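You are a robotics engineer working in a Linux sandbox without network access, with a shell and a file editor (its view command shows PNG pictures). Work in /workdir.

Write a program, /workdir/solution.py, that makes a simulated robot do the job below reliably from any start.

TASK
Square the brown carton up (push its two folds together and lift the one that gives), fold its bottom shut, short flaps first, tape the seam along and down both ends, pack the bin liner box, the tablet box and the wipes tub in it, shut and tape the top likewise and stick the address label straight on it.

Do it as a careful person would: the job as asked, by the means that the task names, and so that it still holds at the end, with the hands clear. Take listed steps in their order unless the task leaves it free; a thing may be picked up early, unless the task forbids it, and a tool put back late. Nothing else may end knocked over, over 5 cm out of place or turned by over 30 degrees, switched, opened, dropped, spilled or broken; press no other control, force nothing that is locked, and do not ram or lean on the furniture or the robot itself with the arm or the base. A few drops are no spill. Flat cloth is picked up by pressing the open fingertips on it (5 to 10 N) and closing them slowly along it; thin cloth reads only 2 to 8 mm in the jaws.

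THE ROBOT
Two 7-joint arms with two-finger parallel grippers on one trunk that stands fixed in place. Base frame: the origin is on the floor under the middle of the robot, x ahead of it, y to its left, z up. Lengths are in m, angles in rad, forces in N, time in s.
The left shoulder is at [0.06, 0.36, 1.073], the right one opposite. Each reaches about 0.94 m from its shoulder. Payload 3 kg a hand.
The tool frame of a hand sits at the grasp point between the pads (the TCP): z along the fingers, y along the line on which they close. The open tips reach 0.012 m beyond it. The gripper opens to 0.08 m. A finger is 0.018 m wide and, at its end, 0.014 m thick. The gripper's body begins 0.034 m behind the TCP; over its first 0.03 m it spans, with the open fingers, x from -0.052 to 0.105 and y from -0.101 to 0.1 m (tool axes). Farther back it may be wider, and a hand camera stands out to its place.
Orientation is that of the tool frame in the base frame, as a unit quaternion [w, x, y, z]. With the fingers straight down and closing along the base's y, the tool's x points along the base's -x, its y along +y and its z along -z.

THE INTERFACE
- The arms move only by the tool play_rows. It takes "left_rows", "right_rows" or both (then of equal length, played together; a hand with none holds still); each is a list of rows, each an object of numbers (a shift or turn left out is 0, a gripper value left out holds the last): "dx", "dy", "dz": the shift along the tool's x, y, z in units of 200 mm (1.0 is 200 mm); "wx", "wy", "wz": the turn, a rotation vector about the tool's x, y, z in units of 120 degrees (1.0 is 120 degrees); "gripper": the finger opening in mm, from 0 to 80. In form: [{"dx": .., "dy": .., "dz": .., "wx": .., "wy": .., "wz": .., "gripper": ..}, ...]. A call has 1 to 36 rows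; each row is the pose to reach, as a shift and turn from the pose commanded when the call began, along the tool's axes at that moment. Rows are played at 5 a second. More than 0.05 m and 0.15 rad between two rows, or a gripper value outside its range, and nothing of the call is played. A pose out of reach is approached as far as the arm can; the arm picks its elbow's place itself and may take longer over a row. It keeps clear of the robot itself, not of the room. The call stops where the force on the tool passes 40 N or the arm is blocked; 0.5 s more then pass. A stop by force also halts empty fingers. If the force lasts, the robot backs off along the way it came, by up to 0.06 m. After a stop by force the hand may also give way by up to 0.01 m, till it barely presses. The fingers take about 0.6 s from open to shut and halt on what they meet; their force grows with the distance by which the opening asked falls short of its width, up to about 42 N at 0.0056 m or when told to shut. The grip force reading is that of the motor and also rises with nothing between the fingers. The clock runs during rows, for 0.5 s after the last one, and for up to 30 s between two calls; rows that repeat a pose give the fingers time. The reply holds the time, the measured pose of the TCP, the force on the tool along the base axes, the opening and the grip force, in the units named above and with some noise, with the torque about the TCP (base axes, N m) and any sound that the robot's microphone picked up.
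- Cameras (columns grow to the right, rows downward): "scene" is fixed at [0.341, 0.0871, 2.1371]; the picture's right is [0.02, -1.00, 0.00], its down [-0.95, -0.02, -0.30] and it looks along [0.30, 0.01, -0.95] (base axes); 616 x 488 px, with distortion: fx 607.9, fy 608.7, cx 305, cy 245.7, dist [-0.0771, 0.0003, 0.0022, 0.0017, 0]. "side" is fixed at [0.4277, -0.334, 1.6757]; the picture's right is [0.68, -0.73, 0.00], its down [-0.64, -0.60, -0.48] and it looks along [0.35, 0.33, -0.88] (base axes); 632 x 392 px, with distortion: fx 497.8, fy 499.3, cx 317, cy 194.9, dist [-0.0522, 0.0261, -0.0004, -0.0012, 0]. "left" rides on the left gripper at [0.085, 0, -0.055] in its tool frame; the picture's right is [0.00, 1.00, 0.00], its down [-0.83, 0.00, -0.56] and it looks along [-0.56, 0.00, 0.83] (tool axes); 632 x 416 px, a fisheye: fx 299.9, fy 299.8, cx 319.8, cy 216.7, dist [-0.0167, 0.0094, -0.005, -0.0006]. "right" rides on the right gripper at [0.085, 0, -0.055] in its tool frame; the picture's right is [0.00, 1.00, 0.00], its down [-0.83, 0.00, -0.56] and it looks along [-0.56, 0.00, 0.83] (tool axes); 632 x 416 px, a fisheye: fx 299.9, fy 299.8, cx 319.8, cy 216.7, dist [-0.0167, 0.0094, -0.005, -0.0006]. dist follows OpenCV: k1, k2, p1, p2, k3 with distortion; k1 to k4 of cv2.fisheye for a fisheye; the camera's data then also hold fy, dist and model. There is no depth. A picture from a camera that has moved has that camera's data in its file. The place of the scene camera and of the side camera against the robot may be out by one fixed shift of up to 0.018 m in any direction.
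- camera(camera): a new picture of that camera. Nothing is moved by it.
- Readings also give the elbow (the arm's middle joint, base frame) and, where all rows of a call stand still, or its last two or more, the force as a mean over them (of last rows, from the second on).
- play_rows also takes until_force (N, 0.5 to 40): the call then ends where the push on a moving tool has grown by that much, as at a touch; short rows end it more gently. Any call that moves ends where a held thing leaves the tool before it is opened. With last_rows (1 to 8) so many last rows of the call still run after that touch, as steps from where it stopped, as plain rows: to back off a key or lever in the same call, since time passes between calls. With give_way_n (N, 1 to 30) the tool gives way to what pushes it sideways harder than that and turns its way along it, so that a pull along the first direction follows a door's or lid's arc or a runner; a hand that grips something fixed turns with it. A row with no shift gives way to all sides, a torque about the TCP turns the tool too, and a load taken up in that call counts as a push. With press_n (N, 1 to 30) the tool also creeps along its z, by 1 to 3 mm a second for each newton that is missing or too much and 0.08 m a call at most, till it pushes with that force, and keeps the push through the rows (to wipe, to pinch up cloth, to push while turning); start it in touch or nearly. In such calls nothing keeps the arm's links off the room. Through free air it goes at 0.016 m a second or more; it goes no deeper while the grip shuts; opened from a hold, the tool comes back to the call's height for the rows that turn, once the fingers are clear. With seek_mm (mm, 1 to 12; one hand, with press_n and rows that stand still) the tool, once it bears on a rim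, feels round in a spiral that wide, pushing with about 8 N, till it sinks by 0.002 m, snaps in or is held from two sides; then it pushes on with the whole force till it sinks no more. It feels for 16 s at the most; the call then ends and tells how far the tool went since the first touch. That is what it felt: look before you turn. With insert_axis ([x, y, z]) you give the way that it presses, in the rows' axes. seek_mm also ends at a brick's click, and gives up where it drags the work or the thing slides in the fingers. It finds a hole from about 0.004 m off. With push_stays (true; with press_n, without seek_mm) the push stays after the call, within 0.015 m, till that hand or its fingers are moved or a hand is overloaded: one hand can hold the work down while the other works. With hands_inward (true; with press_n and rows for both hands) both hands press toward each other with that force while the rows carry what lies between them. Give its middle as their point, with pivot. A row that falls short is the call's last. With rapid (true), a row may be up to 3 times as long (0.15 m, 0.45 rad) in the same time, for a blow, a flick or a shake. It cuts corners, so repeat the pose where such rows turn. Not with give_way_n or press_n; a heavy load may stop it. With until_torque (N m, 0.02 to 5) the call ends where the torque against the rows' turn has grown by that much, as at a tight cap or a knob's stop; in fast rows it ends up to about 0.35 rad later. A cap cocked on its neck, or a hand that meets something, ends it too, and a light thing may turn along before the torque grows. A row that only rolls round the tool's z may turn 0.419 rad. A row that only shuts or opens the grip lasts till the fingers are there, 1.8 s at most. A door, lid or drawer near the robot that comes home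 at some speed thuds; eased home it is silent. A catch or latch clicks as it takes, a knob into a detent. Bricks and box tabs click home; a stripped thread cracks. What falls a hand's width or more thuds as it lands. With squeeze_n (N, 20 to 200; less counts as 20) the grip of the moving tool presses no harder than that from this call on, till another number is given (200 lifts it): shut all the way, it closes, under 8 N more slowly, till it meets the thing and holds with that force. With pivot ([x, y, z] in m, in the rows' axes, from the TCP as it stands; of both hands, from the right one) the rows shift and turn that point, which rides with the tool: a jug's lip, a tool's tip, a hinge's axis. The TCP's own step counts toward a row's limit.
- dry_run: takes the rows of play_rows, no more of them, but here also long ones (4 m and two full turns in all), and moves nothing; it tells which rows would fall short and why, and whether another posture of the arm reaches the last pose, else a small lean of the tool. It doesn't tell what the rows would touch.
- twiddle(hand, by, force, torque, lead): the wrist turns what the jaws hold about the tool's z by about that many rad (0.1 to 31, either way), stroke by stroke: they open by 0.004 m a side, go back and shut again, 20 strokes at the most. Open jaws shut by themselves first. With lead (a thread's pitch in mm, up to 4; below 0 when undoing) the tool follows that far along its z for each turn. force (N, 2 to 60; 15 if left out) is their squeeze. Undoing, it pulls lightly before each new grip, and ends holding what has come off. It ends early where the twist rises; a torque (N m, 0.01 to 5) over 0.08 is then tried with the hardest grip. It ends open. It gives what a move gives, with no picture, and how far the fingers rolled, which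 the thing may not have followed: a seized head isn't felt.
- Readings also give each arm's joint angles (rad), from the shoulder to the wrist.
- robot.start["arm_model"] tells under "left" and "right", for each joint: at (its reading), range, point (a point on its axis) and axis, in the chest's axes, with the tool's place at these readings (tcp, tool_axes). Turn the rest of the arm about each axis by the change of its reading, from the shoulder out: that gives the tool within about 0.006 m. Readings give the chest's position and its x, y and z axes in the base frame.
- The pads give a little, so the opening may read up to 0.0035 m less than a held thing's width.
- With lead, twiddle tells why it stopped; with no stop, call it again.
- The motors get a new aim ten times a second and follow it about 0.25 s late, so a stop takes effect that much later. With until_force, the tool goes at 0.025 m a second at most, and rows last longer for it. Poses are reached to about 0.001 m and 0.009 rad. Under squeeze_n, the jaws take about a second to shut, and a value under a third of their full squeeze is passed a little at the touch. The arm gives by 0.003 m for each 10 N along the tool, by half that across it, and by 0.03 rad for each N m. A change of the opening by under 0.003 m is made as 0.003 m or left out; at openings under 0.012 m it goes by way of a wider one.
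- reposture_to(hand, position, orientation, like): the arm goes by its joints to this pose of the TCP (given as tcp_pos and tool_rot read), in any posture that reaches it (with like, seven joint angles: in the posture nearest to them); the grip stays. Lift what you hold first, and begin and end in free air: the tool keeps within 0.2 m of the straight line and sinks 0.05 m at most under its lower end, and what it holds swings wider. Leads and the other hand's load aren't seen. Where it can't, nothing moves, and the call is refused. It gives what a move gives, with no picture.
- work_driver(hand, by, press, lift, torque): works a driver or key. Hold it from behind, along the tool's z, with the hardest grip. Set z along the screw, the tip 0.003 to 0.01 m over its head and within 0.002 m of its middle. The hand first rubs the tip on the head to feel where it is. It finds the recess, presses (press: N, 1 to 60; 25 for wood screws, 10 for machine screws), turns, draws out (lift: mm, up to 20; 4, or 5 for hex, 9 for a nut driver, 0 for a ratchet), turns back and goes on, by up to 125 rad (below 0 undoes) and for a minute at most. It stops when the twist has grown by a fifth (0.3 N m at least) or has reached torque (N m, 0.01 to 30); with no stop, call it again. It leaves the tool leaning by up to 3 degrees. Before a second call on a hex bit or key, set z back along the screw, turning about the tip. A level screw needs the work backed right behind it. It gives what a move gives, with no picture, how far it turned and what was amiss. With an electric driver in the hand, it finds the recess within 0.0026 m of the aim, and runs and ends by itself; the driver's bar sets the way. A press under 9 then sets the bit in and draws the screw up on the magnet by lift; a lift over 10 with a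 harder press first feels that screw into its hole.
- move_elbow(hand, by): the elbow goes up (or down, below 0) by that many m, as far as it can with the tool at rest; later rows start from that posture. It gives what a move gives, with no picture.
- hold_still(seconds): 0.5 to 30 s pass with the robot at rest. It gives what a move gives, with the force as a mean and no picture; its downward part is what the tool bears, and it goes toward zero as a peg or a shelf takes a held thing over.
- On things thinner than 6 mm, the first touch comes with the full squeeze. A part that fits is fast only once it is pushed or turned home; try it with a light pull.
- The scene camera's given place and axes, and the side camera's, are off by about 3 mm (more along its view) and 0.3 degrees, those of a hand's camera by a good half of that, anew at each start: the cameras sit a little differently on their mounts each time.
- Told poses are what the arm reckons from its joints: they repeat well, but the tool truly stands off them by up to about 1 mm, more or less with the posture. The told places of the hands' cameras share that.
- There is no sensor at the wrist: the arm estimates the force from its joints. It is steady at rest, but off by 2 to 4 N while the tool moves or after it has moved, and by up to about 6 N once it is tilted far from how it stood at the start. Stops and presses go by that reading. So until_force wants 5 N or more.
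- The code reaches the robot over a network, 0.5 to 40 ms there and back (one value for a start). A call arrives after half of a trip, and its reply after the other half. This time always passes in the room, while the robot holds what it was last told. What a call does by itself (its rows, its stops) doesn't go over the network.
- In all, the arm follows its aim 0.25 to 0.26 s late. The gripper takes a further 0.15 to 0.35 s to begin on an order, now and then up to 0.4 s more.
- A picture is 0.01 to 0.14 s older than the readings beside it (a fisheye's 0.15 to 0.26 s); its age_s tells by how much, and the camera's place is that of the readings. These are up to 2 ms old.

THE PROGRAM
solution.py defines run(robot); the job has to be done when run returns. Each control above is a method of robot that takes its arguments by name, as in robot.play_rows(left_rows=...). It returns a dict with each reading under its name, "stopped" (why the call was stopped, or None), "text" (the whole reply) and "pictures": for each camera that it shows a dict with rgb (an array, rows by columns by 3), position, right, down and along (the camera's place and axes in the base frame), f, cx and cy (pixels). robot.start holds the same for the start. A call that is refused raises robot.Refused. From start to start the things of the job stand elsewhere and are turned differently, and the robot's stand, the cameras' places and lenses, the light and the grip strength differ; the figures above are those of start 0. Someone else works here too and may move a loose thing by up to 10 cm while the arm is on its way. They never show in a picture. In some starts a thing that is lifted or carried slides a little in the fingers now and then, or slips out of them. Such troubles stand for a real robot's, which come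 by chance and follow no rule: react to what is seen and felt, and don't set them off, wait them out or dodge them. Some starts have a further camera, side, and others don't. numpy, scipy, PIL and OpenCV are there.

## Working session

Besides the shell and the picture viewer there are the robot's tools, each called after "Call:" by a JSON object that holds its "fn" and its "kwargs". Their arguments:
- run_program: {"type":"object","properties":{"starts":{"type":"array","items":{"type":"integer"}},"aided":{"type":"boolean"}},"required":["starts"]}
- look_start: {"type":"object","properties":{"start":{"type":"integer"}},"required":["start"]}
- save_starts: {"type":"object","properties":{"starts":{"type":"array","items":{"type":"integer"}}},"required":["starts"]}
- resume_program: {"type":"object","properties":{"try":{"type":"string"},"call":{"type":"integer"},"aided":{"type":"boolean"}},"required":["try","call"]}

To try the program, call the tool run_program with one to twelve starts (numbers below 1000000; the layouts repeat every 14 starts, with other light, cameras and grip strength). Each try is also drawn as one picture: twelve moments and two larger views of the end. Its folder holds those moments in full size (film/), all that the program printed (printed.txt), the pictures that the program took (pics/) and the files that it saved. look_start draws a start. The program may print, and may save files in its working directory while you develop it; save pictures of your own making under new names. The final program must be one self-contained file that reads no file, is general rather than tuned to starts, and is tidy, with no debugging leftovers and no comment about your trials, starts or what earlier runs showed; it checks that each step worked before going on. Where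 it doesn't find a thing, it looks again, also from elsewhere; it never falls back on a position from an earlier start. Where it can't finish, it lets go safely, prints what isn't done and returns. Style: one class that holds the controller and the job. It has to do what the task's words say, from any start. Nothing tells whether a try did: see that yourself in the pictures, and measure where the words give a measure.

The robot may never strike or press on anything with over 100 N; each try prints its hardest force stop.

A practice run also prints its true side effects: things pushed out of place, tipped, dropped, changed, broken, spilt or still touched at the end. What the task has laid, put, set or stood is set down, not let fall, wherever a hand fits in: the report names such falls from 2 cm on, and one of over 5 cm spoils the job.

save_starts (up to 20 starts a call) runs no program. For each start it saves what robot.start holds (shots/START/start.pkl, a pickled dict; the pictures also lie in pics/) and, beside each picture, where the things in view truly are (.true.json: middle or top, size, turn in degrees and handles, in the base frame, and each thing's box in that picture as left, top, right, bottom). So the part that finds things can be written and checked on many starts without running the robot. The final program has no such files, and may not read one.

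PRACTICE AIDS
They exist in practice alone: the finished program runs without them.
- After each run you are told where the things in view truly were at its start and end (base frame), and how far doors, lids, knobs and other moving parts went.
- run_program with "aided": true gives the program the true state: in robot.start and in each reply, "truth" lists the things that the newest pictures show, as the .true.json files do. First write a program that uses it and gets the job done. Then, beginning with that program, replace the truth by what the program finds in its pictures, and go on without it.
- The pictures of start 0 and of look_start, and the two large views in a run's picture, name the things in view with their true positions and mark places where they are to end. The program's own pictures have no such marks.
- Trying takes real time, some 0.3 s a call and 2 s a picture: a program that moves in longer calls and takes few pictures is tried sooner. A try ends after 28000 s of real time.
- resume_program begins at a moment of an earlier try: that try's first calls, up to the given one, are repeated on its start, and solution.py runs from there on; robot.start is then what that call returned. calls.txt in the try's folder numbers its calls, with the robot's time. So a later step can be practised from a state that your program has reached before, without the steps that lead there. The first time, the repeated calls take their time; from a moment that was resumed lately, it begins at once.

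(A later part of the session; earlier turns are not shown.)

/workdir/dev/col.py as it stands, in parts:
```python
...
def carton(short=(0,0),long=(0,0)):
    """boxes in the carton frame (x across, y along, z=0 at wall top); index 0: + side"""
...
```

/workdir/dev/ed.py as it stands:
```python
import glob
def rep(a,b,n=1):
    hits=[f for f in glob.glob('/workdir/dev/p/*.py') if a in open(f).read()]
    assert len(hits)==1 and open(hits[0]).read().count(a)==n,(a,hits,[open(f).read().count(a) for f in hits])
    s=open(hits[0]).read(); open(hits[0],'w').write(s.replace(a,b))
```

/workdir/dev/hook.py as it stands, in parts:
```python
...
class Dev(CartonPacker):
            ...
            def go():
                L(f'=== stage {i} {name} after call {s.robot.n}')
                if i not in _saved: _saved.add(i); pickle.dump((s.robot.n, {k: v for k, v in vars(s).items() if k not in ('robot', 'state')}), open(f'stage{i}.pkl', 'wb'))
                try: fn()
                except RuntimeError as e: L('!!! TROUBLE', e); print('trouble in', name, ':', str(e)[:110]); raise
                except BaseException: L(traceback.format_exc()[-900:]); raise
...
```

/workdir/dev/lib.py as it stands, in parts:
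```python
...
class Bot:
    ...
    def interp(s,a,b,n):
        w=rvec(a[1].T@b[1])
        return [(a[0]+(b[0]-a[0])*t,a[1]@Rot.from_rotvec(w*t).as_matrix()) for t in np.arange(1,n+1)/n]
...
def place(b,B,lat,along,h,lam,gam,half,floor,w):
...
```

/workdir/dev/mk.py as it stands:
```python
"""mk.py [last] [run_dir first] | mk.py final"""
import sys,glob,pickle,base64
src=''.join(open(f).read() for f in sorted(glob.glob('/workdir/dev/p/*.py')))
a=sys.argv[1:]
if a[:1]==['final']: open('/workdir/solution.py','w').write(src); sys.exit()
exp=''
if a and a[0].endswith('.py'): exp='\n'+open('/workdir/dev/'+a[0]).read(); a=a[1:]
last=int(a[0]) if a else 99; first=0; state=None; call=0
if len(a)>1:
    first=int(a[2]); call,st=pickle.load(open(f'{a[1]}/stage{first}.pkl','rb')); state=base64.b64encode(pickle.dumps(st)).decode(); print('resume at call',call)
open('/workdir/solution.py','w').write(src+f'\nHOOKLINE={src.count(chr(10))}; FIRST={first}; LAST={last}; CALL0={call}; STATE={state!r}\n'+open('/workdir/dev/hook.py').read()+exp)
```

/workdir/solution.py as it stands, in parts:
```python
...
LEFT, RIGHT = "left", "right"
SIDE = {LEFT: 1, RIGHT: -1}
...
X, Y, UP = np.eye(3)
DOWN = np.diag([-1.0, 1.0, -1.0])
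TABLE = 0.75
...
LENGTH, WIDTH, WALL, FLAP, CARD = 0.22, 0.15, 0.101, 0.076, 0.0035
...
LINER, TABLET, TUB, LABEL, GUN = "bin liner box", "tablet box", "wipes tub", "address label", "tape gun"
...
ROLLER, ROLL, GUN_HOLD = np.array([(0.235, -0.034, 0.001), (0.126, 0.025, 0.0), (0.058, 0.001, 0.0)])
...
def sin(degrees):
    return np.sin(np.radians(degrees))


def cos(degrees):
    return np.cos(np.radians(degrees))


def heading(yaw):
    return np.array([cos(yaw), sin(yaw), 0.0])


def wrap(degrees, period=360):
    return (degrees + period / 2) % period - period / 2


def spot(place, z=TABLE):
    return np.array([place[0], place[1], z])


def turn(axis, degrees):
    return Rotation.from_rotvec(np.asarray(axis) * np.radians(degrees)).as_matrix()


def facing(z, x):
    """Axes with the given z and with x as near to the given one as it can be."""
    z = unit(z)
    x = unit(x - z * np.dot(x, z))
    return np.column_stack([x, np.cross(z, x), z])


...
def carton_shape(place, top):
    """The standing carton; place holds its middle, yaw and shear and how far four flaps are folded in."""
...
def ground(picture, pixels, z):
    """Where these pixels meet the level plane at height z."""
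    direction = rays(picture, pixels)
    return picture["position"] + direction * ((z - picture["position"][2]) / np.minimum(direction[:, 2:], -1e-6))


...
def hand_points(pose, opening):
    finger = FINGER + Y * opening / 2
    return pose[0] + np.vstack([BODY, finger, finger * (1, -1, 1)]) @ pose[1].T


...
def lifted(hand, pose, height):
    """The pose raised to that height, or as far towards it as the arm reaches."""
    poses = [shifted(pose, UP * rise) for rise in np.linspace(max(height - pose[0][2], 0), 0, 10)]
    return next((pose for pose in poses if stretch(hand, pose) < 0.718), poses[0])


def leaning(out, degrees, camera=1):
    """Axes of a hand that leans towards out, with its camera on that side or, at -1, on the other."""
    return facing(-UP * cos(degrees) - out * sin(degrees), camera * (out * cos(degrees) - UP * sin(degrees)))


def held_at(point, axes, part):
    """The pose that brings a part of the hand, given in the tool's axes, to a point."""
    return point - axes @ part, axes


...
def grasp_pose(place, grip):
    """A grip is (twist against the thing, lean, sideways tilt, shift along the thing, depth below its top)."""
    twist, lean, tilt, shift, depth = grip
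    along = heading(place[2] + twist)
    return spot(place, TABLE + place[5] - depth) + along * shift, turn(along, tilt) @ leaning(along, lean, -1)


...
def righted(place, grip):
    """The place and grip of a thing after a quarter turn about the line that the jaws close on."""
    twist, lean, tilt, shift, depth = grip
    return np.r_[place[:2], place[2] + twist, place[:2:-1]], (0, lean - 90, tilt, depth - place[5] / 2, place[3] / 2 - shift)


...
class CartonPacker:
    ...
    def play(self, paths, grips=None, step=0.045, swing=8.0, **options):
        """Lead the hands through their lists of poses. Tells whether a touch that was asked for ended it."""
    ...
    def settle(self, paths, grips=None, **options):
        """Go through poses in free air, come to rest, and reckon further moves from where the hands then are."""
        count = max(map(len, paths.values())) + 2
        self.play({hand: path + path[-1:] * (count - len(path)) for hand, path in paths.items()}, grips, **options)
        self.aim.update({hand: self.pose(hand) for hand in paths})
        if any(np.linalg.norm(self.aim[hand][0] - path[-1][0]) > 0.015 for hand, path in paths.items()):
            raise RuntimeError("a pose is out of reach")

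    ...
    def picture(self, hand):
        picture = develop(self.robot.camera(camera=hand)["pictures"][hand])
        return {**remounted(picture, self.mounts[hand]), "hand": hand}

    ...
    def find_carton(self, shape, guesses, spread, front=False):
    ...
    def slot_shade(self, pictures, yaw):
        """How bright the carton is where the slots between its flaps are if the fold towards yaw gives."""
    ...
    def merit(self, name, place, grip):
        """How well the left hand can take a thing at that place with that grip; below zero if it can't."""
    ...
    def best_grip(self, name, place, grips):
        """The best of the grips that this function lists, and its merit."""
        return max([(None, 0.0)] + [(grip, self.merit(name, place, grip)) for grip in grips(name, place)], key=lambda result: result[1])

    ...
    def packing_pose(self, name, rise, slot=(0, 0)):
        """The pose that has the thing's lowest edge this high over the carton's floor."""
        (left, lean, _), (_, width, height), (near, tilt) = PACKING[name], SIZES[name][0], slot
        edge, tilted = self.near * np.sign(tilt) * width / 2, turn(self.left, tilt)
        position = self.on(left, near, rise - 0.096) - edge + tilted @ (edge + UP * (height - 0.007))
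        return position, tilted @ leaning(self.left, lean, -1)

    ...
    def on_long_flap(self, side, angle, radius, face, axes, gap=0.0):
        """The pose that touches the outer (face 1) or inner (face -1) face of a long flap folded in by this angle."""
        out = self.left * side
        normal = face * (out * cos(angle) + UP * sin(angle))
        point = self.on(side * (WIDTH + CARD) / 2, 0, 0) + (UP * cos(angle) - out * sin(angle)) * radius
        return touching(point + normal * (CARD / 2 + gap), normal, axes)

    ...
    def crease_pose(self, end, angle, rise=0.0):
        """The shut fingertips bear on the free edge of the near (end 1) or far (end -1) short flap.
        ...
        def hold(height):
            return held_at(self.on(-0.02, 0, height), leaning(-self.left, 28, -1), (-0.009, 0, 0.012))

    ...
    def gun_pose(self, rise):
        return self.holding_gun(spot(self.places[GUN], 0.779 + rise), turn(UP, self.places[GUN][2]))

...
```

```bash
cd /workdir/dev; cat > e1.py <<'E'
from ed import rep
rep('''    """The mask of a colour. The label is what is pale on the dark feeder, the tub what is yellow and the lid beside it."""''',
    '''    """The mask of a colour. The label is what is pale on the dark feeder; the tub is yellow, with a pale lid."""''')
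rep('''        rest = cv2.erode(np.uint8(~side & (~pale | (distance > 130) | (value < np.median(value[around])))),
                         np.ones((7, 7)))
''','''        rest = ~side & (~pale | (distance > 130) | (value < np.median(value[around])))
        rest = cv2.erode(np.uint8(rest), np.ones((7, 7)))
''')
rep('''    turns = Rotation.from_euler("xyz", list(itertools.product(range(0, 360, 30), range(-80, 81, 16),
                                                              range(0, 360, 12))), degrees=True)
''','''    angles = list(itertools.product(range(0, 360, 30), range(-80, 81, 16), range(0, 360, 12)))
    turns = Rotation.from_euler("xyz", angles, degrees=True)
''')
rep('''    return np.r_[place[:2], place[2] + twist, place[:2:-1]], (0, lean - 90, tilt, depth - place[5] / 2,
                                                              place[3] / 2 - shift)
''','''    return (np.r_[place[:2], place[2] + twist, place[:2:-1]],
            (0, lean - 90, tilt, depth - place[5] / 2, place[3] / 2 - shift))
''')
rep('''            yield (X * along, turn(X, tilt + 180) @ axes), 0.045, cost, (np.array([0.64, -0.38, 0.895]),
                                                                         facing(heading(40), UP + heading(130) * 0.9))
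''','''            on_edge = np.array([0.64, -0.38, 0.895]), facing(heading(40), UP + heading(130) * 0.9)
            yield (X * along, turn(X, tilt + 180) @ axes), 0.045, cost, on_edge
''')
rep('''        yield (ROLL - axes[:, 2] * 0.028, axes), 0.08, (tilt / 8) ** 2, (np.array([0.74, -0.42, 0.83]),
                                                                         turn(X, 45 * side) @ DOWN)
''','''        tipping = np.array([0.74, -0.42, 0.83]), turn(X, 45 * side) @ DOWN
        yield (ROLL - axes[:, 2] * 0.028, axes), 0.08, (tilt / 8) ** 2, tipping
''')
rep('''        return self.find_carton(lambda place, _: carton_shape(place, self.top), guesses, (0.05, 0.05, 20, 3, *doubts),
                                front)
''','''        spread = (0.05, 0.05, 20, 3, *doubts)
        return self.find_carton(lambda place, _: carton_shape(place, self.top), guesses, spread, front)
''')
rep('''            self.carton[2] = wrap(min(self.carton[2], self.carton[2] + 180,
                                      key=lambda yaw: self.slot_shade(pictures, yaw)))
''','''            either_way = self.carton[2], self.carton[2] + 180
            self.carton[2] = wrap(min(either_way, key=lambda yaw: self.slot_shade(pictures, yaw)))
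''')
rep('''        doubt = 30 * max(reach - 0.685,
                         0) + abs(grip[2]) / 8 + abs(grip[1]) / 100 + 30 * abs(grip[3]) + 8 * (width > 0.07)
''','''        _, lean, tilt, shift, _ = np.abs(grip)
        doubt = 30 * max(reach - 0.685, 0) + tilt / 8 + lean / 100 + 30 * shift + 8 * (width > 0.07)
''')
rep('''            return [grip for grip in grips if hand_points(grasp_pose(*righted(place, grip)), 0.07)[:, 2].min() > TABLE
                    + 0.01]
''','''            return [grip for grip in grips
                    if hand_points(grasp_pose(*righted(place, grip)), 0.07)[:, 2].min() > TABLE + 0.01]
''')
rep('''        for x, y, yaw in itertools.product(np.arange(0.6, 0.81, 0.03), np.arange(self.bench + 0.32, 0.45, 0.03),
                                           range(0, 360, 30)):
''','''        xs, ys = np.arange(0.6, 0.81, 0.03), np.arange(self.bench + 0.32, 0.45, 0.03)
        for x, y, yaw in itertools.product(xs, ys, range(0, 360, 30)):
''')
rep('''            if worth > best[0] and self.merit(name, place, grip) > enough and self.best_grip(name, place, self.packing_grips)[1] > 0.006:
''','''            if (worth > best[0] and self.merit(name, place, grip) > enough
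                    and self.best_grip(name, place, self.packing_grips)[1] > 0.006):
''')
rep('''        rows, columns = np.nonzero(cv2.erode(np.uint8(mask & picture["free"]),
                                             np.ones((15, 15) if name == TUB else (3, 3))))
        seen = (ground(picture, np.column_stack([columns, rows]), self.top) - spot(self.carton)) @ turn(UP,
                                                                                                        self.carton[2])
''','''        mask = cv2.erode(np.uint8(mask & picture["free"]), np.ones((15, 15) if name == TUB else (3, 3)))
        seen = (ground(picture, np.argwhere(mask)[:, ::-1], self.top) - spot(self.carton)) @ turn(UP, self.carton[2])
''')
rep('''        self.settle({LEFT: [lifted(LEFT, self.aim[LEFT], beside[0][2]), beside, above, above,
                            self.packing_pose(name, 0.1)]})
''','''        raised = lifted(LEFT, self.aim[LEFT], beside[0][2])
        self.settle({LEFT: [raised, beside, above, above, self.packing_pose(name, 0.1)]})
''')
rep('''            return spot(place, self.top + 0.066 + rise) - heading(place[2]
                                                                  + 90) * (WIDTH + CARD) / 2, turn(UP, place[2]) @ DOWN
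''','''            position = spot(place, self.top + 0.066 + rise) - heading(place[2] + 90) * (WIDTH + CARD) / 2
            return position, turn(UP, place[2]) @ DOWN
''')
rep('''            self.play({RIGHT: [self.crease_pose(end, angle)
                               for angle in np.r_[start, start, np.linspace(start, 108, 22)]]})
''','''            angles = np.r_[start, start, np.linspace(start, 108, 22)]
            self.play({RIGHT: [self.crease_pose(end, angle) for angle in angles]})
''')
rep('''        return self.on_long_flap(-1, angle, 0.058, 1, leaning(-self.left, np.interp(angle, (-40, 20), (60, 42)), -1),
                                 gap)
''','''        axes = leaning(-self.left, np.interp(angle, (-40, 20), (60, 42)), -1)
        return self.on_long_flap(-1, angle, 0.058, 1, axes, gap)
''')
rep('''"""Let the hanging end of the label down on the left flap, lower the rest after it and pin it while letting go."""''',
    '''"""Let the label's hanging end down on the left flap, lower the rest after it, and pin it while letting go."""''')
E
python3 e1.py; python3 mk.py final; cd ..; awk 'length($0)>120' solution.py | wc -l; python3 -c "import ast;ast.parse(open('solution.py').read())"; grep -n -A3 "return \[self.gun_pose(0.03)\]" solution.py; grep -n -A4 "def clasp_poses" solution.py
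```

```text
0
1167:        return [self.gun_pose(0.03)] + [(np.array([0.74, -0.38, 0.78 + 0.189 * sin(dive) + 0.029 * cos(dive)]),
1168-                                         turn(UP, -90) @ turn(Y, dive + self.hold[2]) @ DOWN)
1169-                                        for dive in range(0, 91, 15)]
1170-
432:def clasp_poses(middle, axis, half_span, pitch, lean):
433-    """The fingertips of both hands face each other along the axis, pitched about it."""
434-    return {hand: held_at(middle + axis * side * half_span, turn(axis, pitch) @ leaning(axis * side, lean),
435-                          (-0.009, 0, 0.012))
436-            for hand, side in SIDE.items()}
```

```bash
cd /workdir/dev; cat > e1.py <<'E'
from ed import rep
rep('''        return [self.gun_pose(0.03)] + [(np.array([0.74, -0.38, 0.78 + 0.189 * sin(dive) + 0.029 * cos(dive)]),
                                         turn(UP, -90) @ turn(Y, dive + self.hold[2]) @ DOWN)
                                        for dive in range(0, 91, 15)]
''','''        def diving(dive):
            height = 0.78 + 0.189 * sin(dive) + 0.029 * cos(dive)
            return np.array([0.74, -0.38, height]), turn(UP, -90) @ turn(Y, dive + self.hold[2]) @ DOWN

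        return [self.gun_pose(0.03)] + [diving(dive) for dive in range(0, 91, 15)]
''')
rep('''    return {hand: held_at(middle + axis * side * half_span, turn(axis, pitch) @ leaning(axis * side, lean),
                          (-0.009, 0, 0.012))
            for hand, side in SIDE.items()}
''','''    return {hand: held_at(middle + axis * side * half_span, turn(axis, pitch) @ leaning(axis * side, lean), TIP)
            for hand, side in SIDE.items()}
''')
rep('''leaning(heading(-104), lean, -1), (-0.009, 0, 0.012))''','''leaning(heading(-104), lean, -1), TIP)''')
rep('''leaning(-self.left, 28, -1), (-0.009, 0, 0.012))''','''leaning(-self.left, 28, -1), TIP)''')
rep('''TABLE = 0.75
''','''TIP = (-0.009, 0, 0.012)  # The edge of the fingertips that faces away from the camera, in the tool's axes.
TABLE = 0.75
''')
E
python3 e1.py; python3 mk.py final; grep -c "(-0.009, 0, 0.012)" ../solution.py; cp ../solution.py final_085.py
```

```text
1
```

Call:
{"fn": "run_program", "kwargs": {"starts": [97,98,99,100,101,102,103]}}

```text
start 97: the program ran to its end; ended at 903 s after 374 calls; force stops 0; side effects: none; picture: runs/085_start97/film.png
truly, at the start (base frame, m): brown carton middle [0.711, -0.105, 0.752], turned -84.0 degrees; bin liner box middle [0.743, 0.15, 0.772], turned 139.0 degrees; brown carton inside top [0.667, -0.11, 0.828], turned -84.0 degrees; tablet box middle [0.583, 0.156, 0.775], turned 70.0 degrees; wipes tub middle [0.654, 0.302, 0.785], turned -14.0 degrees; address label middle [0.953, 0.193, 0.825], turned -68.0 degrees; brown carton front bottom flap middle [0.623, -0.115, 0.752], turned to 0.0 degrees (shut 90.0, open 0.0); brown carton back bottom flap middle [0.64, -0.264, 0.761], turned to 0.0 degrees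 (shut 90.0, open 0.0); brown carton left bottom flap middle [0.623, -0.08, 0.758], turned to 0.0 degrees (shut 90.0, open 0.0); brown carton back wall middle [0.728, -0.254, 0.761], turned to 178.0 degrees (shut 90.0, open 0.0); brown carton left wall middle [0.707, -0.07, 0.758], turned to 2.0 degrees (shut 90.0, open 0.0); brown carton left top flap middle [0.792, -0.06, 0.758], turned to 0.0 degrees (shut 90.0, open 0.0); brown carton front top flap middle [0.8, -0.095, 0.752], turned to 0.0 degrees (shut 90.0, open 0.0); brown carton back top flap middle [0.817, -0.244, 0.761], turned to 0.0 degrees (shut 90.0, open 0.0)
truly, at the end (base frame, m): brown carton middle [0.664, -0.133, 0.802], turned -179.0 degrees; bin liner box middle [0.598, -0.067, 0.78], turned -89.0 degrees; brown carton inside top [0.663, -0.056, 0.758], turned -179.0 degrees; tablet box middle [0.673, -0.085, 0.778], turned 91.0 degrees; wipes tub middle [0.664, -0.014, 0.789], turned 77.0 degrees; address label middle [0.653, -0.021, 0.855], turned -89.0 degrees; brown carton front top flap middle [0.664, -0.095, 0.853], turned to 90.2 degrees (shut 90.0, open 0.0); brown carton back top flap middle [0.66, -0.018, 0.853], turned to 90.2 degrees (shut 90.0, open 0.0); brown carton back wall middle [0.659, 0.021, 0.802], turned to 91.1 degrees (shut 90.0, open 0.0); brown carton right top flap middle [0.588, -0.057, 0.849], turned to 89.9 degrees (shut 90.0, open 0.0); brown carton left top flap middle [0.735, -0.056, 0.849], turned to 89.9 degrees (shut 90.0, open 0.0); brown carton right wall middle [0.55, -0.058, 0.802], turned to 88.9 degrees (shut 90.0, open 0.0); brown carton front bottom flap middle [0.664, -0.095, 0.752], turned to 90.0 degrees (shut 90.0, open 0.0); brown carton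 left wall middle [0.773, -0.054, 0.802], turned to 88.9 degrees (shut 90.0, open 0.0); brown carton back bottom flap middle [0.66, -0.018, 0.752], turned to 90.0 degrees (shut 90.0, open 0.0); brown carton left bottom flap middle [0.735, -0.056, 0.755], turned to 89.7 degrees (shut 90.0, open 0.0)
truly, parts that move: brown carton front bottom flap turns from 90 (shut) to 0 (open) degrees: 0 at the start, -75.1 to 90.3 on the way, 90 at the end; brown carton back bottom flap turns from 90 (shut) to 0 (open) degrees: 0 at the start, -74.3 to 90.3 on the way, 90 at the end; brown carton left bottom flap turns from 90 (shut) to 0 (open) degrees: 0 at the start, 0 to 106.7 on the way, 89.7 at the end; brown carton back wall turns from 90 (shut) to 0 (open) degrees: 178 at the start, 45.8 to 178 on the way, 91.1 at the end; brown carton left wall turns from 90 (shut) to 0 (open) degrees: 2 at the start, 2 to 134.2 on the way, 88.9 at the end; brown carton left top flap turns from 90 (shut) to 0 (open) degrees: 0 at the start, 0 to 107.1 on the way, 89.9 at the end; brown carton front top flap turns from 90 (shut) to 0 (open) degrees: 0 at the start, -74.2 to 90.3 on the way, 90.2 at the end; brown carton back top flap turns from 90 (shut) to 0 (open) degrees: 0 at the start, -74.1 to 90.3 on the way, 90.2 at the end
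The carton is packed, taped and labelled.

start 98: the program ran to its end; ended at 885 s after 359 calls; force stops 0; side effects: none; picture: runs/085_start98/film.png
truly, at the start (base frame, m): brown carton middle [0.74, 0.025, 0.752], turned -90.0 degrees; bin liner box middle [0.708, 0.396, 0.772], turned 97.0 degrees; brown carton inside top [0.695, 0.025, 0.828], turned -90.0 degrees; tablet box middle [0.768, 0.261, 0.775], turned -127.0 degrees; wipes tub middle [0.607, 0.333, 0.785], turned 42.0 degrees; address label middle [0.875, 0.31, 0.825], turned -90.0 degrees; brown carton back bottom flap middle [0.651, -0.125, 0.761], turned to 0.0 degrees (shut 90.0, open 0.0); brown carton right bottom flap middle [0.655, -0.16, 0.754], turned to -0.0 degrees (shut 90.0, open 0.0); brown carton front bottom flap middle [0.651, 0.025, 0.752], turned to 0.0 degrees (shut 90.0, open 0.0); brown carton left bottom flap middle [0.655, 0.06, 0.758], turned to 0.0 degrees (shut 90.0, open 0.0); brown carton back wall middle [0.74, -0.125, 0.761], turned to 178.0 degrees (shut 90.0, open 0.0); brown carton left wall middle [0.74, 0.06, 0.758], turned to 2.0 degrees (shut 90.0, open 0.0); brown carton back top flap middle [0.829, -0.125, 0.761], turned to 0.0 degrees (shut 90.0, open 0.0)
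truly, at the end (base frame, m): brown carton middle [0.665, -0.132, 0.802], turned -178.0 degrees; bin liner box middle [0.598, -0.071, 0.78], turned 92.0 degrees; brown carton inside top [0.662, -0.055, 0.758], turned -178.0 degrees; tablet box middle [0.674, -0.082, 0.778], turned 92.0 degrees; wipes tub middle [0.655, -0.016, 0.789], turned 136.0 degrees; address label middle [0.652, -0.02, 0.855], turned -88.0 degrees; brown carton front top flap middle [0.664, -0.093, 0.853], turned to 90.2 degrees (shut 90.0, open 0.0); brown carton back top flap middle [0.657, -0.016, 0.853], turned to 90.2 degrees (shut 90.0, open 0.0); brown carton back wall middle [0.656, 0.022, 0.802], turned to 91.4 degrees (shut 90.0, open 0.0); brown carton right top flap middle [0.587, -0.057, 0.849], turned to 89.9 degrees (shut 90.0, open 0.0); brown carton left top flap middle [0.734, -0.053, 0.849], turned to 89.9 degrees (shut 90.0, open 0.0); brown carton right wall middle [0.549, -0.06, 0.802], turned to 88.6 degrees (shut 90.0, open 0.0); brown carton left wall middle [0.772, -0.05, 0.802], turned to 88.6 degrees (shut 90.0, open 0.0); brown carton front bottom flap middle [0.664, -0.093, 0.752], turned to 90.0 degrees (shut 90.0, open 0.0); brown carton back bottom flap middle [0.657, -0.016, 0.752], turned to 90.0 degrees (shut 90.0, open 0.0); red tape gun middle [0.752, -0.383, 0.779], turned 11.0 degrees
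truly, parts that move: brown carton back bottom flap turns from 90 (shut) to 0 (open) degrees: 0 at the start, -74.3 to 90.3 on the way, 90 at the end; brown carton right bottom flap turns from 90 (shut) to 0 (open) degrees: -0 at the start, -0 to 107.4 on the way, 89.7 at the end; brown carton front bottom flap turns from 90 (shut) to 0 (open) degrees: 0 at the start, -74.7 to 90.3 on the way, 90 at the end; brown carton left bottom flap turns from 90 (shut) to 0 (open) degrees: 0 at the start, 0 to 106.8 on the way, 89.7 at the end; brown carton back wall turns from 90 (shut) to 0 (open) degrees: 178 at the start, 45.5 to 178 on the way, 91.4 at the end; brown carton left wall turns from 90 (shut) to 0 (open) degrees: 2 at the start, 2 to 134.5 on the way, 88.6 at the end; brown carton back top flap turns from 90 (shut) to 0 (open) degrees: 0 at the start, -74.6 to 90.3 on the way, 90.2 at the end; brown carton left top flap turns from 90 (shut) to 0 (open) degrees: 0 at the start, 0 to 106.5 on the way, 89.9 at the end
The carton is packed, taped and labelled.

start 99: the program ran to its end; ended at 932 s after 389 calls; force stops 0; side effects: none; picture: runs/085_start99/film.png
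truly, at the start (base frame, m): brown carton middle [0.74, 0.025, 0.752], turned -90.0 degrees; bin liner box middle [0.655, 0.329, 0.772], turned 119.0 degrees; brown carton inside top [0.695, 0.025, 0.828], turned -90.0 degrees; tablet box middle [0.798, 0.194, 0.775], turned -126.0 degrees; wipes tub middle [0.719, 0.227, 0.785], turned 177.0 degrees; address label middle [0.875, 0.31, 0.825], turned -90.0 degrees; brown carton back bottom flap middle [0.651, -0.125, 0.761], turned to 0.0 degrees (shut 90.0, open 0.0); brown carton back wall middle [0.74, -0.125, 0.761], turned to 178.0 degrees (shut 90.0, open 0.0); brown carton front bottom flap middle [0.651, 0.025, 0.752], turned to 0.0 degrees (shut 90.0, open 0.0); brown carton left bottom flap middle [0.655, 0.06, 0.758], turned to 0.0 degrees (shut 90.0, open 0.0); brown carton back top flap middle [0.829, -0.125, 0.761], turned to 0.0 degrees (shut 90.0, open 0.0); brown carton left wall middle [0.74, 0.06, 0.758], turned to 2.0 degrees (shut 90.0, open 0.0); brown carton front top flap middle [0.829, 0.025, 0.752], turned to 0.0 degrees (shut 90.0, open 0.0); brown carton left top flap middle [0.825, 0.06, 0.758], turned to 0.0 degrees (shut 90.0, open 0.0); red tape gun middle [0.749, -0.386, 0.779], turned 10.0 degrees
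truly, at the end (base frame, m): brown carton middle [0.665, -0.18, 0.802], turned -178.0 degrees; bin liner box middle [0.599, -0.119, 0.78], turned 93.0 degrees; brown carton inside top [0.662, -0.103, 0.758], turned -178.0 degrees; tablet box middle [0.674, -0.131, 0.778], turned 92.0 degrees; wipes tub middle [0.663, -0.065, 0.789], turned -92.0 degrees; address label middle [0.653, -0.066, 0.855], turned -87.0 degrees; brown carton back top flap middle [0.659, -0.065, 0.853], turned to 90.0 degrees (shut 90.0, open 0.0); brown carton front top flap middle [0.664, -0.142, 0.853], turned to 89.9 degrees (shut 90.0, open 0.0); brown carton back wall middle [0.657, -0.027, 0.802], turned to 90.5 degrees (shut 90.0, open 0.0); brown carton left top flap middle [0.735, -0.1, 0.849], turned to 89.7 degrees (shut 90.0, open 0.0); brown carton right top flap middle [0.588, -0.106, 0.849], turned to 89.7 degrees (shut 90.0, open 0.0); red tape gun middle [0.748, -0.384, 0.779], turned 11.0 degrees; brown carton right wall middle [0.55, -0.108, 0.802], turned to 89.5 degrees (shut 90.0, open 0.0); brown carton left wall middle [0.773, -0.098, 0.802], turned to 89.5 degrees (shut 90.0, open 0.0); brown carton back bottom flap middle [0.659, -0.065, 0.752], turned to 90.0 degrees (shut 90.0, open 0.0); brown carton front bottom flap middle [0.664, -0.142, 0.752], turned to 90.0 degrees (shut 90.0, open 0.0)
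truly, parts that move: brown carton back bottom flap turns from 90 (shut) to 0 (open) degrees: 0 at the start, -74.7 to 90.3 on the way, 90 at the end; brown carton back wall turns from 90 (shut) to 0 (open) degrees: 178 at the start, 45.7 to 178 on the way, 90.5 at the end; brown carton front bottom flap turns from 90 (shut) to 0 (open) degrees: 0 at the start, -74.2 to 90.1 on the way, 90 at the end; brown carton left bottom flap turns from 90 (shut) to 0 (open) degrees: 0 at the start, -1 to 107.7 on the way, 89.7 at the end; brown carton back top flap turns from 90 (shut) to 0 (open) degrees: 0 at the start, -74.6 to 90.3 on the way, 90 at the end; brown carton left wall turns from 90 (shut) to 0 (open) degrees: 2 at the start, 2 to 134.3 on the way, 89.5 at the end; brown carton front top flap turns from 90 (shut) to 0 (open) degrees: 0 at the start, -74.4 to 90.3 on the way, 89.9 at the end; brown carton left top flap turns from 90 (shut) to 0 (open) degrees: 0 at the start, 0 to 107.3 on the way, 89.7 at the end
The carton is packed, taped and labelled.

start 100: the program ran to its end; ended at 980 s after 405 calls; force stops 0; side effects: none; picture: runs/085_start100/film.png
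truly, at the start (base frame, m): brown carton middle [0.668, -0.035, 0.752], turned -60.0 degrees; bin liner box middle [0.729, 0.339, 0.772], turned 157.0 degrees; brown carton inside top [0.629, -0.057, 0.828], turned -60.0 degrees; tablet box middle [0.764, 0.22, 0.775], turned -75.0 degrees; wipes tub middle [0.843, 0.211, 0.785], turned 99.0 degrees; address label middle [0.853, 0.32, 0.825], turned -87.0 degrees; brown carton front bottom flap middle [0.591, -0.079, 0.752], turned to 0.0 degrees (shut 90.0, open 0.0); brown carton left bottom flap middle [0.577, -0.047, 0.758], turned to 0.0 degrees (shut 90.0, open 0.0); brown carton back bottom flap middle [0.665, -0.209, 0.761], turned to 0.0 degrees (shut 90.0, open 0.0); brown carton left wall middle [0.65, -0.004, 0.758], turned to 2.0 degrees (shut 90.0, open 0.0); brown carton right bottom flap middle [0.686, -0.238, 0.754], turned to -0.0 degrees (shut 90.0, open 0.0); brown carton back wall middle [0.742, -0.165, 0.761], turned to 178.0 degrees (shut 90.0, open 0.0); brown carton right wall middle [0.76, -0.195, 0.754], turned to 2.0 degrees (shut 90.0, open 0.0); brown carton left top flap middle [0.724, 0.038, 0.758], turned to 0.0 degrees (shut 90.0, open 0.0); brown carton front top flap middle [0.745, 0.009, 0.752], turned to 0.0 degrees (shut 90.0, open 0.0); label feeder middle [0.879, 0.321, 0.787], turned -87.0 degrees
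truly, at the end (base frame, m): brown carton middle [0.667, -0.149, 0.802], turned -178.0 degrees; bin liner box middle [0.6, -0.084, 0.78], turned 92.0 degrees; brown carton inside top [0.665, -0.072, 0.758], turned -178.0 degrees; tablet box middle [0.676, -0.1, 0.778], turned 92.0 degrees; wipes tub middle [0.662, -0.029, 0.789], turned -166.0 degrees; address label middle [0.655, -0.034, 0.855], turned -88.0 degrees; brown carton back top flap middle [0.661, -0.034, 0.853], turned to 90.2 degrees (shut 90.0, open 0.0); brown carton front top flap middle [0.666, -0.111, 0.853], turned to 90.2 degrees (shut 90.0, open 0.0); brown carton back wall middle [0.66, 0.005, 0.802], turned to 91.4 degrees (shut 90.0, open 0.0); brown carton right top flap middle [0.59, -0.073, 0.849], turned to 89.9 degrees (shut 90.0, open 0.0); brown carton left top flap middle [0.737, -0.071, 0.849], turned to 89.9 degrees (shut 90.0, open 0.0); brown carton right wall middle [0.552, -0.075, 0.802], turned to 88.6 degrees (shut 90.0, open 0.0); brown carton left wall middle [0.775, -0.069, 0.802], turned to 88.6 degrees (shut 90.0, open 0.0); brown carton back bottom flap middle [0.661, -0.034, 0.752], turned to 90.0 degrees (shut 90.0, open 0.0); brown carton front bottom flap middle [0.666, -0.111, 0.752], turned to 90.0 degrees (shut 90.0, open 0.0); brown carton right bottom flap middle [0.59, -0.073, 0.755], turned to 89.7 degrees (shut 90.0, open 0.0)
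truly, parts that move: brown carton front bottom flap turns from 90 (shut) to 0 (open) degrees: 0 at the start, -74.2 to 90.3 on the way, 90 at the end; brown carton left bottom flap turns from 90 (shut) to 0 (open) degrees: 0 at the start, 0 to 107 on the way, 89.7 at the end; brown carton back bottom flap turns from 90 (shut) to 0 (open) degrees: 0 at the start, -73.4 to 90.3 on the way, 90 at the end; brown carton left wall turns from 90 (shut) to 0 (open) degrees: 2 at the start, 2 to 134.3 on the way, 88.6 at the end; brown carton right bottom flap turns from 90 (shut) to 0 (open) degrees: -0 at the start, -0 to 106.5 on the way, 89.7 at the end; brown carton back wall turns from 90 (shut) to 0 (open) degrees: 178 at the start, 45.7 to 178 on the way, 91.4 at the end; brown carton right wall turns from 90 (shut) to 0 (open) degrees: 2 at the start, 2 to 134.3 on the way, 88.6 at the end; brown carton left top flap turns from 90 (shut) to 0 (open) degrees: 0 at the start, 0 to 106.4 on the way, 89.9 at the end
The carton is packed, taped and labelled.

start 101: the program ran to its end; ended at 913 s after 366 calls; force stops 0; side effects: none; picture: runs/085_start101/film.png
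truly, at the start (base frame, m): brown carton middle [0.652, -0.002, 0.752], turned 74.0 degrees; bin liner box middle [0.676, 0.429, 0.772], turned -156.0 degrees; brown carton inside top [0.695, -0.014, 0.828], turned 74.0 degrees; tablet box middle [0.818, 0.35, 0.775], turned 46.0 degrees; wipes tub middle [0.628, 0.339, 0.785], turned -97.0 degrees; address label middle [0.928, 0.32, 0.825], turned -101.0 degrees; brown carton left bottom flap middle [0.724, -0.059, 0.758], turned to 0.0 degrees (shut 90.0, open 0.0); brown carton left wall middle [0.642, -0.036, 0.758], turned to 2.0 degrees (shut 90.0, open 0.0); brown carton front bottom flap middle [0.737, -0.026, 0.752], turned to 0.0 degrees (shut 90.0, open 0.0); brown carton left top flap middle [0.561, -0.012, 0.758], turned to 0.0 degrees (shut 90.0, open 0.0); brown carton front top flap middle [0.567, 0.023, 0.752], turned to 0.0 degrees (shut 90.0, open 0.0); brown carton right top flap middle [0.621, 0.199, 0.754], turned to -0.0 degrees (shut 90.0, open 0.0); brown carton back top flap middle [0.608, 0.167, 0.761], turned to 0.0 degrees (shut 90.0, open 0.0); brown carton back bottom flap middle [0.779, 0.118, 0.761], turned to 0.0 degrees (shut 90.0, open 0.0); brown carton back wall middle [0.693, 0.142, 0.761], turned to 178.0 degrees (shut 90.0, open 0.0); red tape gun middle [0.815, -0.422, 0.779], turned 33.0 degrees
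truly, at the end (base frame, m): brown carton middle [0.661, 0.018, 0.802], turned 2.0 degrees; bin liner box middle [0.602, -0.07, 0.78], turned -89.0 degrees; brown carton inside top [0.663, -0.058, 0.758], turned 2.0 degrees; tablet box middle [0.675, -0.086, 0.778], turned -88.0 degrees; wipes tub middle [0.662, -0.016, 0.789], turned -6.0 degrees; address label middle [0.654, -0.021, 0.855], turned -88.0 degrees; brown carton back top flap middle [0.665, -0.097, 0.853], turned to 90.0 degrees (shut 90.0, open 0.0); brown carton front top flap middle [0.662, -0.02, 0.853], turned to 90.2 degrees (shut 90.0, open 0.0); brown carton back wall middle [0.666, -0.135, 0.802], turned to 90.6 degrees (shut 90.0, open 0.0); brown carton left top flap middle [0.59, -0.06, 0.849], turned to 89.9 degrees (shut 90.0, open 0.0); brown carton right top flap middle [0.737, -0.057, 0.849], turned to 89.9 degrees (shut 90.0, open 0.0); brown carton left wall middle [0.551, -0.062, 0.802], turned to 89.4 degrees (shut 90.0, open 0.0); brown carton front bottom flap middle [0.662, -0.02, 0.752], turned to 90.0 degrees (shut 90.0, open 0.0); brown carton right wall middle [0.775, -0.056, 0.802], turned to 89.4 degrees (shut 90.0, open 0.0); brown carton back bottom flap middle [0.665, -0.097, 0.752], turned to 90.0 degrees (shut 90.0, open 0.0); brown carton left bottom flap middle [0.59, -0.06, 0.755], turned to 89.7 degrees (shut 90.0, open 0.0)
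truly, parts that move: brown carton left bottom flap turns from 90 (shut) to 0 (open) degrees: 0 at the start, 0 to 107.6 on the way, 89.7 at the end; brown carton left wall turns from 90 (shut) to 0 (open) degrees: 2 at the start, 2 to 134.6 on the way, 89.4 at the end; brown carton front bottom flap turns from 90 (shut) to 0 (open) degrees: 0 at the start, -75.4 to 90.3 on the way, 90 at the end; brown carton left top flap turns from 90 (shut) to 0 (open) degrees: 0 at the start, -0.1 to 107.3 on the way, 89.9 at the end; brown carton front top flap turns from 90 (shut) to 0 (open) degrees: 0 at the start, -74.5 to 90.3 on the way, 90.2 at the end; brown carton right top flap turns from 90 (shut) to 0 (open) degrees: -0 at the start, -0 to 107.4 on the way, 89.9 at the end; brown carton back top flap turns from 90 (shut) to 0 (open) degrees: 0 at the start, -74.2 to 90.3 on the way, 90 at the end; brown carton back bottom flap turns from 90 (shut) to 0 (open) degrees: 0 at the start, -75.4 to 90.3 on the way, 90 at the end
The carton is packed, taped and labelled.

start 102: the program ran to its end; ended at 965 s after 406 calls; force stops 0; side effects: none; picture: runs/085_start102/film.png
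truly, at the start (base frame, m): brown carton middle [0.739, 0.019, 0.752], turned -110.0 degrees; bin liner box middle [0.675, 0.335, 0.772], turned 75.0 degrees; brown carton inside top [0.697, 0.035, 0.828], turned -110.0 degrees; tablet box middle [0.761, 0.21, 0.775], turned -21.0 degrees; wipes tub middle [0.634, 0.221, 0.785], turned -86.0 degrees; address label middle [0.88, 0.338, 0.825], turned -78.0 degrees; brown carton back wall middle [0.687, -0.122, 0.761], turned to 178.0 degrees (shut 90.0, open 0.0); brown carton back bottom flap middle [0.604, -0.091, 0.761], turned to 0.0 degrees (shut 90.0, open 0.0); brown carton back top flap middle [0.771, -0.152, 0.761], turned to 0.0 degrees (shut 90.0, open 0.0); red tape gun middle [0.752, -0.346, 0.779], turned -7.0 degrees; brown carton front bottom flap middle [0.655, 0.05, 0.752], turned to 0.0 degrees (shut 90.0, open 0.0); brown carton front top flap middle [0.822, -0.011, 0.752], turned to 0.0 degrees (shut 90.0, open 0.0); brown carton left wall middle [0.751, 0.052, 0.758], turned to 2.0 degrees (shut 90.0, open 0.0); brown carton left bottom flap middle [0.671, 0.081, 0.758], turned to 0.0 degrees (shut 90.0, open 0.0); brown carton left top flap middle [0.83, 0.023, 0.758], turned to 0.0 degrees (shut 90.0, open 0.0)
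truly, at the end (base frame, m): brown carton middle [0.664, -0.123, 0.802], turned -178.0 degrees; bin liner box middle [0.597, -0.06, 0.78], turned 92.0 degrees; brown carton inside top [0.662, -0.046, 0.758], turned -178.0 degrees; tablet box middle [0.673, -0.075, 0.778], turned -88.0 degrees; wipes tub middle [0.66, -0.004, 0.789], turned 7.0 degrees; address label middle [0.655, -0.01, 0.855], turned -88.0 degrees; brown carton back top flap middle [0.657, -0.008, 0.853], turned to 89.9 degrees (shut 90.0, open 0.0); brown carton front top flap middle [0.663, -0.085, 0.853], turned to 89.9 degrees (shut 90.0, open 0.0); brown carton back wall middle [0.656, 0.031, 0.802], turned to 91.7 degrees (shut 90.0, open 0.0); brown carton left top flap middle [0.734, -0.045, 0.849], turned to 89.7 degrees (shut 90.0, open 0.0); brown carton right top flap middle [0.587, -0.047, 0.849], turned to 89.7 degrees (shut 90.0, open 0.0); brown carton left wall middle [0.772, -0.043, 0.802], turned to 88.3 degrees (shut 90.0, open 0.0); brown carton back bottom flap middle [0.657, -0.008, 0.752], turned to 90.0 degrees (shut 90.0, open 0.0); brown carton right wall middle [0.548, -0.049, 0.802], turned to 88.3 degrees (shut 90.0, open 0.0); red tape gun middle [0.754, -0.345, 0.779], turned -7.0 degrees; brown carton front bottom flap middle [0.663, -0.085, 0.752], turned to 90.0 degrees (shut 90.0, open 0.0)
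truly, parts that move: brown carton back wall turns from 90 (shut) to 0 (open) degrees: 178 at the start, 45.8 to 178 on the way, 91.7 at the end; brown carton back bottom flap turns from 90 (shut) to 0 (open) degrees: 0 at the start, -74.6 to 90.3 on the way, 90 at the end; brown carton back top flap turns from 90 (shut) to 0 (open) degrees: 0 at the start, -74 to 90.3 on the way, 89.9 at the end; brown carton front bottom flap turns from 90 (shut) to 0 (open) degrees: 0 at the start, -74.3 to 90.1 on the way, 90 at the end; brown carton front top flap turns from 90 (shut) to 0 (open) degrees: 0 at the start, -74.1 to 90.3 on the way, 89.9 at the end; brown carton left wall turns from 90 (shut) to 0 (open) degrees: 2 at the start, 2 to 134.2 on the way, 88.3 at the end; brown carton left bottom flap turns from 90 (shut) to 0 (open) degrees: 0 at the start, 0 to 106.6 on the way, 89.7 at the end; brown carton left top flap turns from 90 (shut) to 0 (open) degrees: 0 at the start, 0 to 107.3 on the way, 89.7 at the end
The carton is packed, taped and labelled.

start 103: the program ran to its end; ended at 1041 s after 434 calls; force stops 0; side effects: none; picture: runs/085_start103/film.png
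truly, at the start (base frame, m): brown carton middle [0.705, 0.005, 0.752], turned -93.0 degrees; bin liner box middle [0.695, 0.293, 0.772], turned 153.0 degrees; brown carton inside top [0.661, 0.008, 0.828], turned -93.0 degrees; tablet box middle [0.928, 0.144, 0.775], turned 61.0 degrees; wipes tub middle [0.607, 0.204, 0.785], turned -92.0 degrees; address label middle [0.857, 0.331, 0.825], turned -60.0 degrees; brown carton back bottom flap middle [0.608, -0.139, 0.761], turned to 0.0 degrees (shut 90.0, open 0.0); brown carton right bottom flap middle [0.61, -0.175, 0.754], turned to -0.0 degrees (shut 90.0, open 0.0); brown carton back wall middle [0.697, -0.144, 0.761], turned to 178.0 degrees (shut 90.0, open 0.0); brown carton right wall middle [0.695, -0.18, 0.754], turned to 2.0 degrees (shut 90.0, open 0.0); brown carton back top flap middle [0.786, -0.149, 0.761], turned to 0.0 degrees (shut 90.0, open 0.0); brown carton right top flap middle [0.78, -0.184, 0.754], turned to -0.0 degrees (shut 90.0, open 0.0); brown carton front bottom flap middle [0.617, 0.01, 0.752], turned to 0.0 degrees (shut 90.0, open 0.0); brown carton left bottom flap middle [0.623, 0.045, 0.758], turned to 0.0 degrees (shut 90.0, open 0.0); brown carton left wall middle [0.707, 0.04, 0.758], turned to 2.0 degrees (shut 90.0, open 0.0); red tape gun middle [0.758, -0.416, 0.779], turned 24.0 degrees
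truly, at the end (base frame, m): brown carton middle [0.662, -0.121, 0.802], turned -180.0 degrees; bin liner box middle [0.6, -0.056, 0.78], turned 90.0 degrees; brown carton inside top [0.662, -0.044, 0.758], turned -180.0 degrees; tablet box middle [0.673, -0.073, 0.778], turned 89.0 degrees; wipes tub middle [0.66, -0.004, 0.789], turned -1.0 degrees; address label middle [0.654, -0.006, 0.855], turned -90.0 degrees; brown carton front top flap middle [0.662, -0.083, 0.853], turned to 90.2 degrees (shut 90.0, open 0.0); brown carton back top flap middle [0.661, -0.006, 0.853], turned to 90.2 degrees (shut 90.0, open 0.0); brown carton back wall middle [0.66, 0.033, 0.802], turned to 90.5 degrees (shut 90.0, open 0.0); brown carton right top flap middle [0.587, -0.044, 0.849], turned to 89.9 degrees (shut 90.0, open 0.0); brown carton left top flap middle [0.735, -0.044, 0.849], turned to 89.9 degrees (shut 90.0, open 0.0); brown carton right wall middle [0.549, -0.044, 0.802], turned to 89.5 degrees (shut 90.0, open 0.0); brown carton front bottom flap middle [0.662, -0.083, 0.752], turned to 90.0 degrees (shut 90.0, open 0.0); brown carton back bottom flap middle [0.661, -0.006, 0.752], turned to 90.0 degrees (shut 90.0, open 0.0); brown carton left wall middle [0.773, -0.044, 0.802], turned to 89.5 degrees (shut 90.0, open 0.0); brown carton right bottom flap middle [0.587, -0.044, 0.755], turned to 89.7 degrees (shut 90.0, open 0.0)
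truly, parts that move: brown carton back bottom flap turns from 90 (shut) to 0 (open) degrees: 0 at the start, -74.4 to 90.3 on the way, 90 at the end; brown carton right bottom flap turns from 90 (shut) to 0 (open) degrees: -0 at the start, -0 to 107.6 on the way, 89.7 at the end; brown carton back wall turns from 90 (shut) to 0 (open) degrees: 178 at the start, 45.3 to 178 on the way, 90.5 at the end; brown carton right wall turns from 90 (shut) to 0 (open) degrees: 2 at the start, 2 to 134.7 on the way, 89.5 at the end; brown carton back top flap turns from 90 (shut) to 0 (open) degrees: 0 at the start, -74.4 to 90.3 on the way, 90.2 at the end; brown carton right top flap turns from 90 (shut) to 0 (open) degrees: -0 at the start, -0.3 to 107.7 on the way, 89.9 at the end; brown carton front bottom flap turns from 90 (shut) to 0 (open) degrees: 0 at the start, -74.8 to 90.3 on the way, 90 at the end; brown carton left bottom flap turns from 90 (shut) to 0 (open) degrees: 0 at the start, 0 to 106.9 on the way, 89.7 at the end
The carton is packed, taped and labelled.
```

View /workdir/runs/085_start97/film.png

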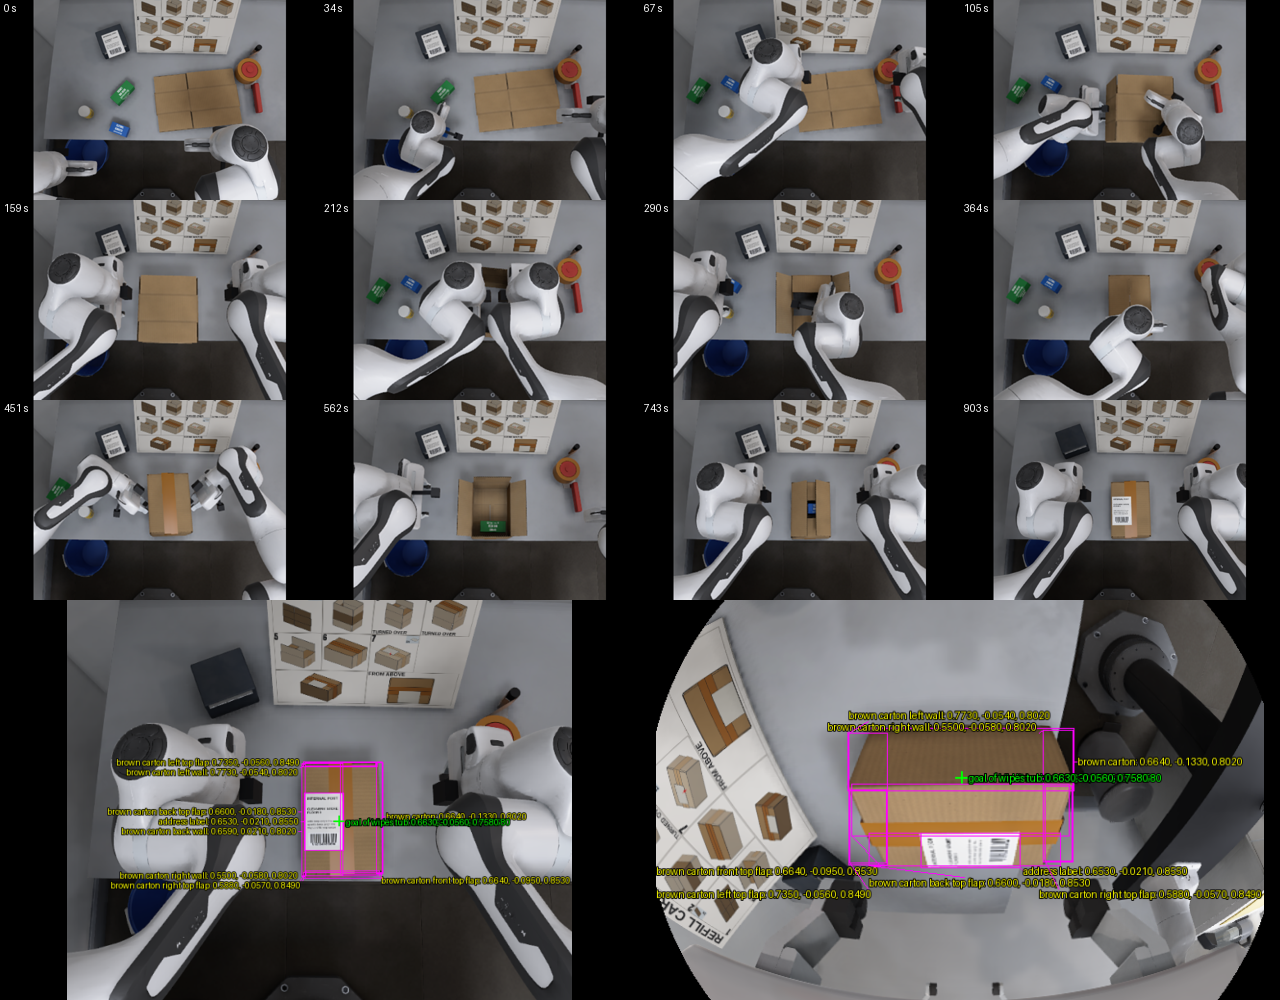

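```bash
cd /workdir/runs/085_start97; ls; ls film; ls pics | wc -l; ls pics | tail -8; head -3 calls.txt | cut -c1-200; tail -3 calls.txt | cut -c1-200
```

```text
calls.txt
film
film.png
pics
printed.txt
solution.py
00_0s.png
01_34s.png
02_67s.png
03_105s.png
04_159s.png
05_212s.png
06_290s.png
07_364s.png
08_451s.png
09_562s.png
10_743s.png
11_903s.png
220
407_left.json
407_left.png
408_right.json
408_right.png
419_left.json
419_left.png
420_right.json
420_right.png
1 4.2 s play_rows
2 4.2 s camera
3 4.2 s camera
372 902.9 s play_rows
373 902.9 s camera
374 903.0 s camera
```

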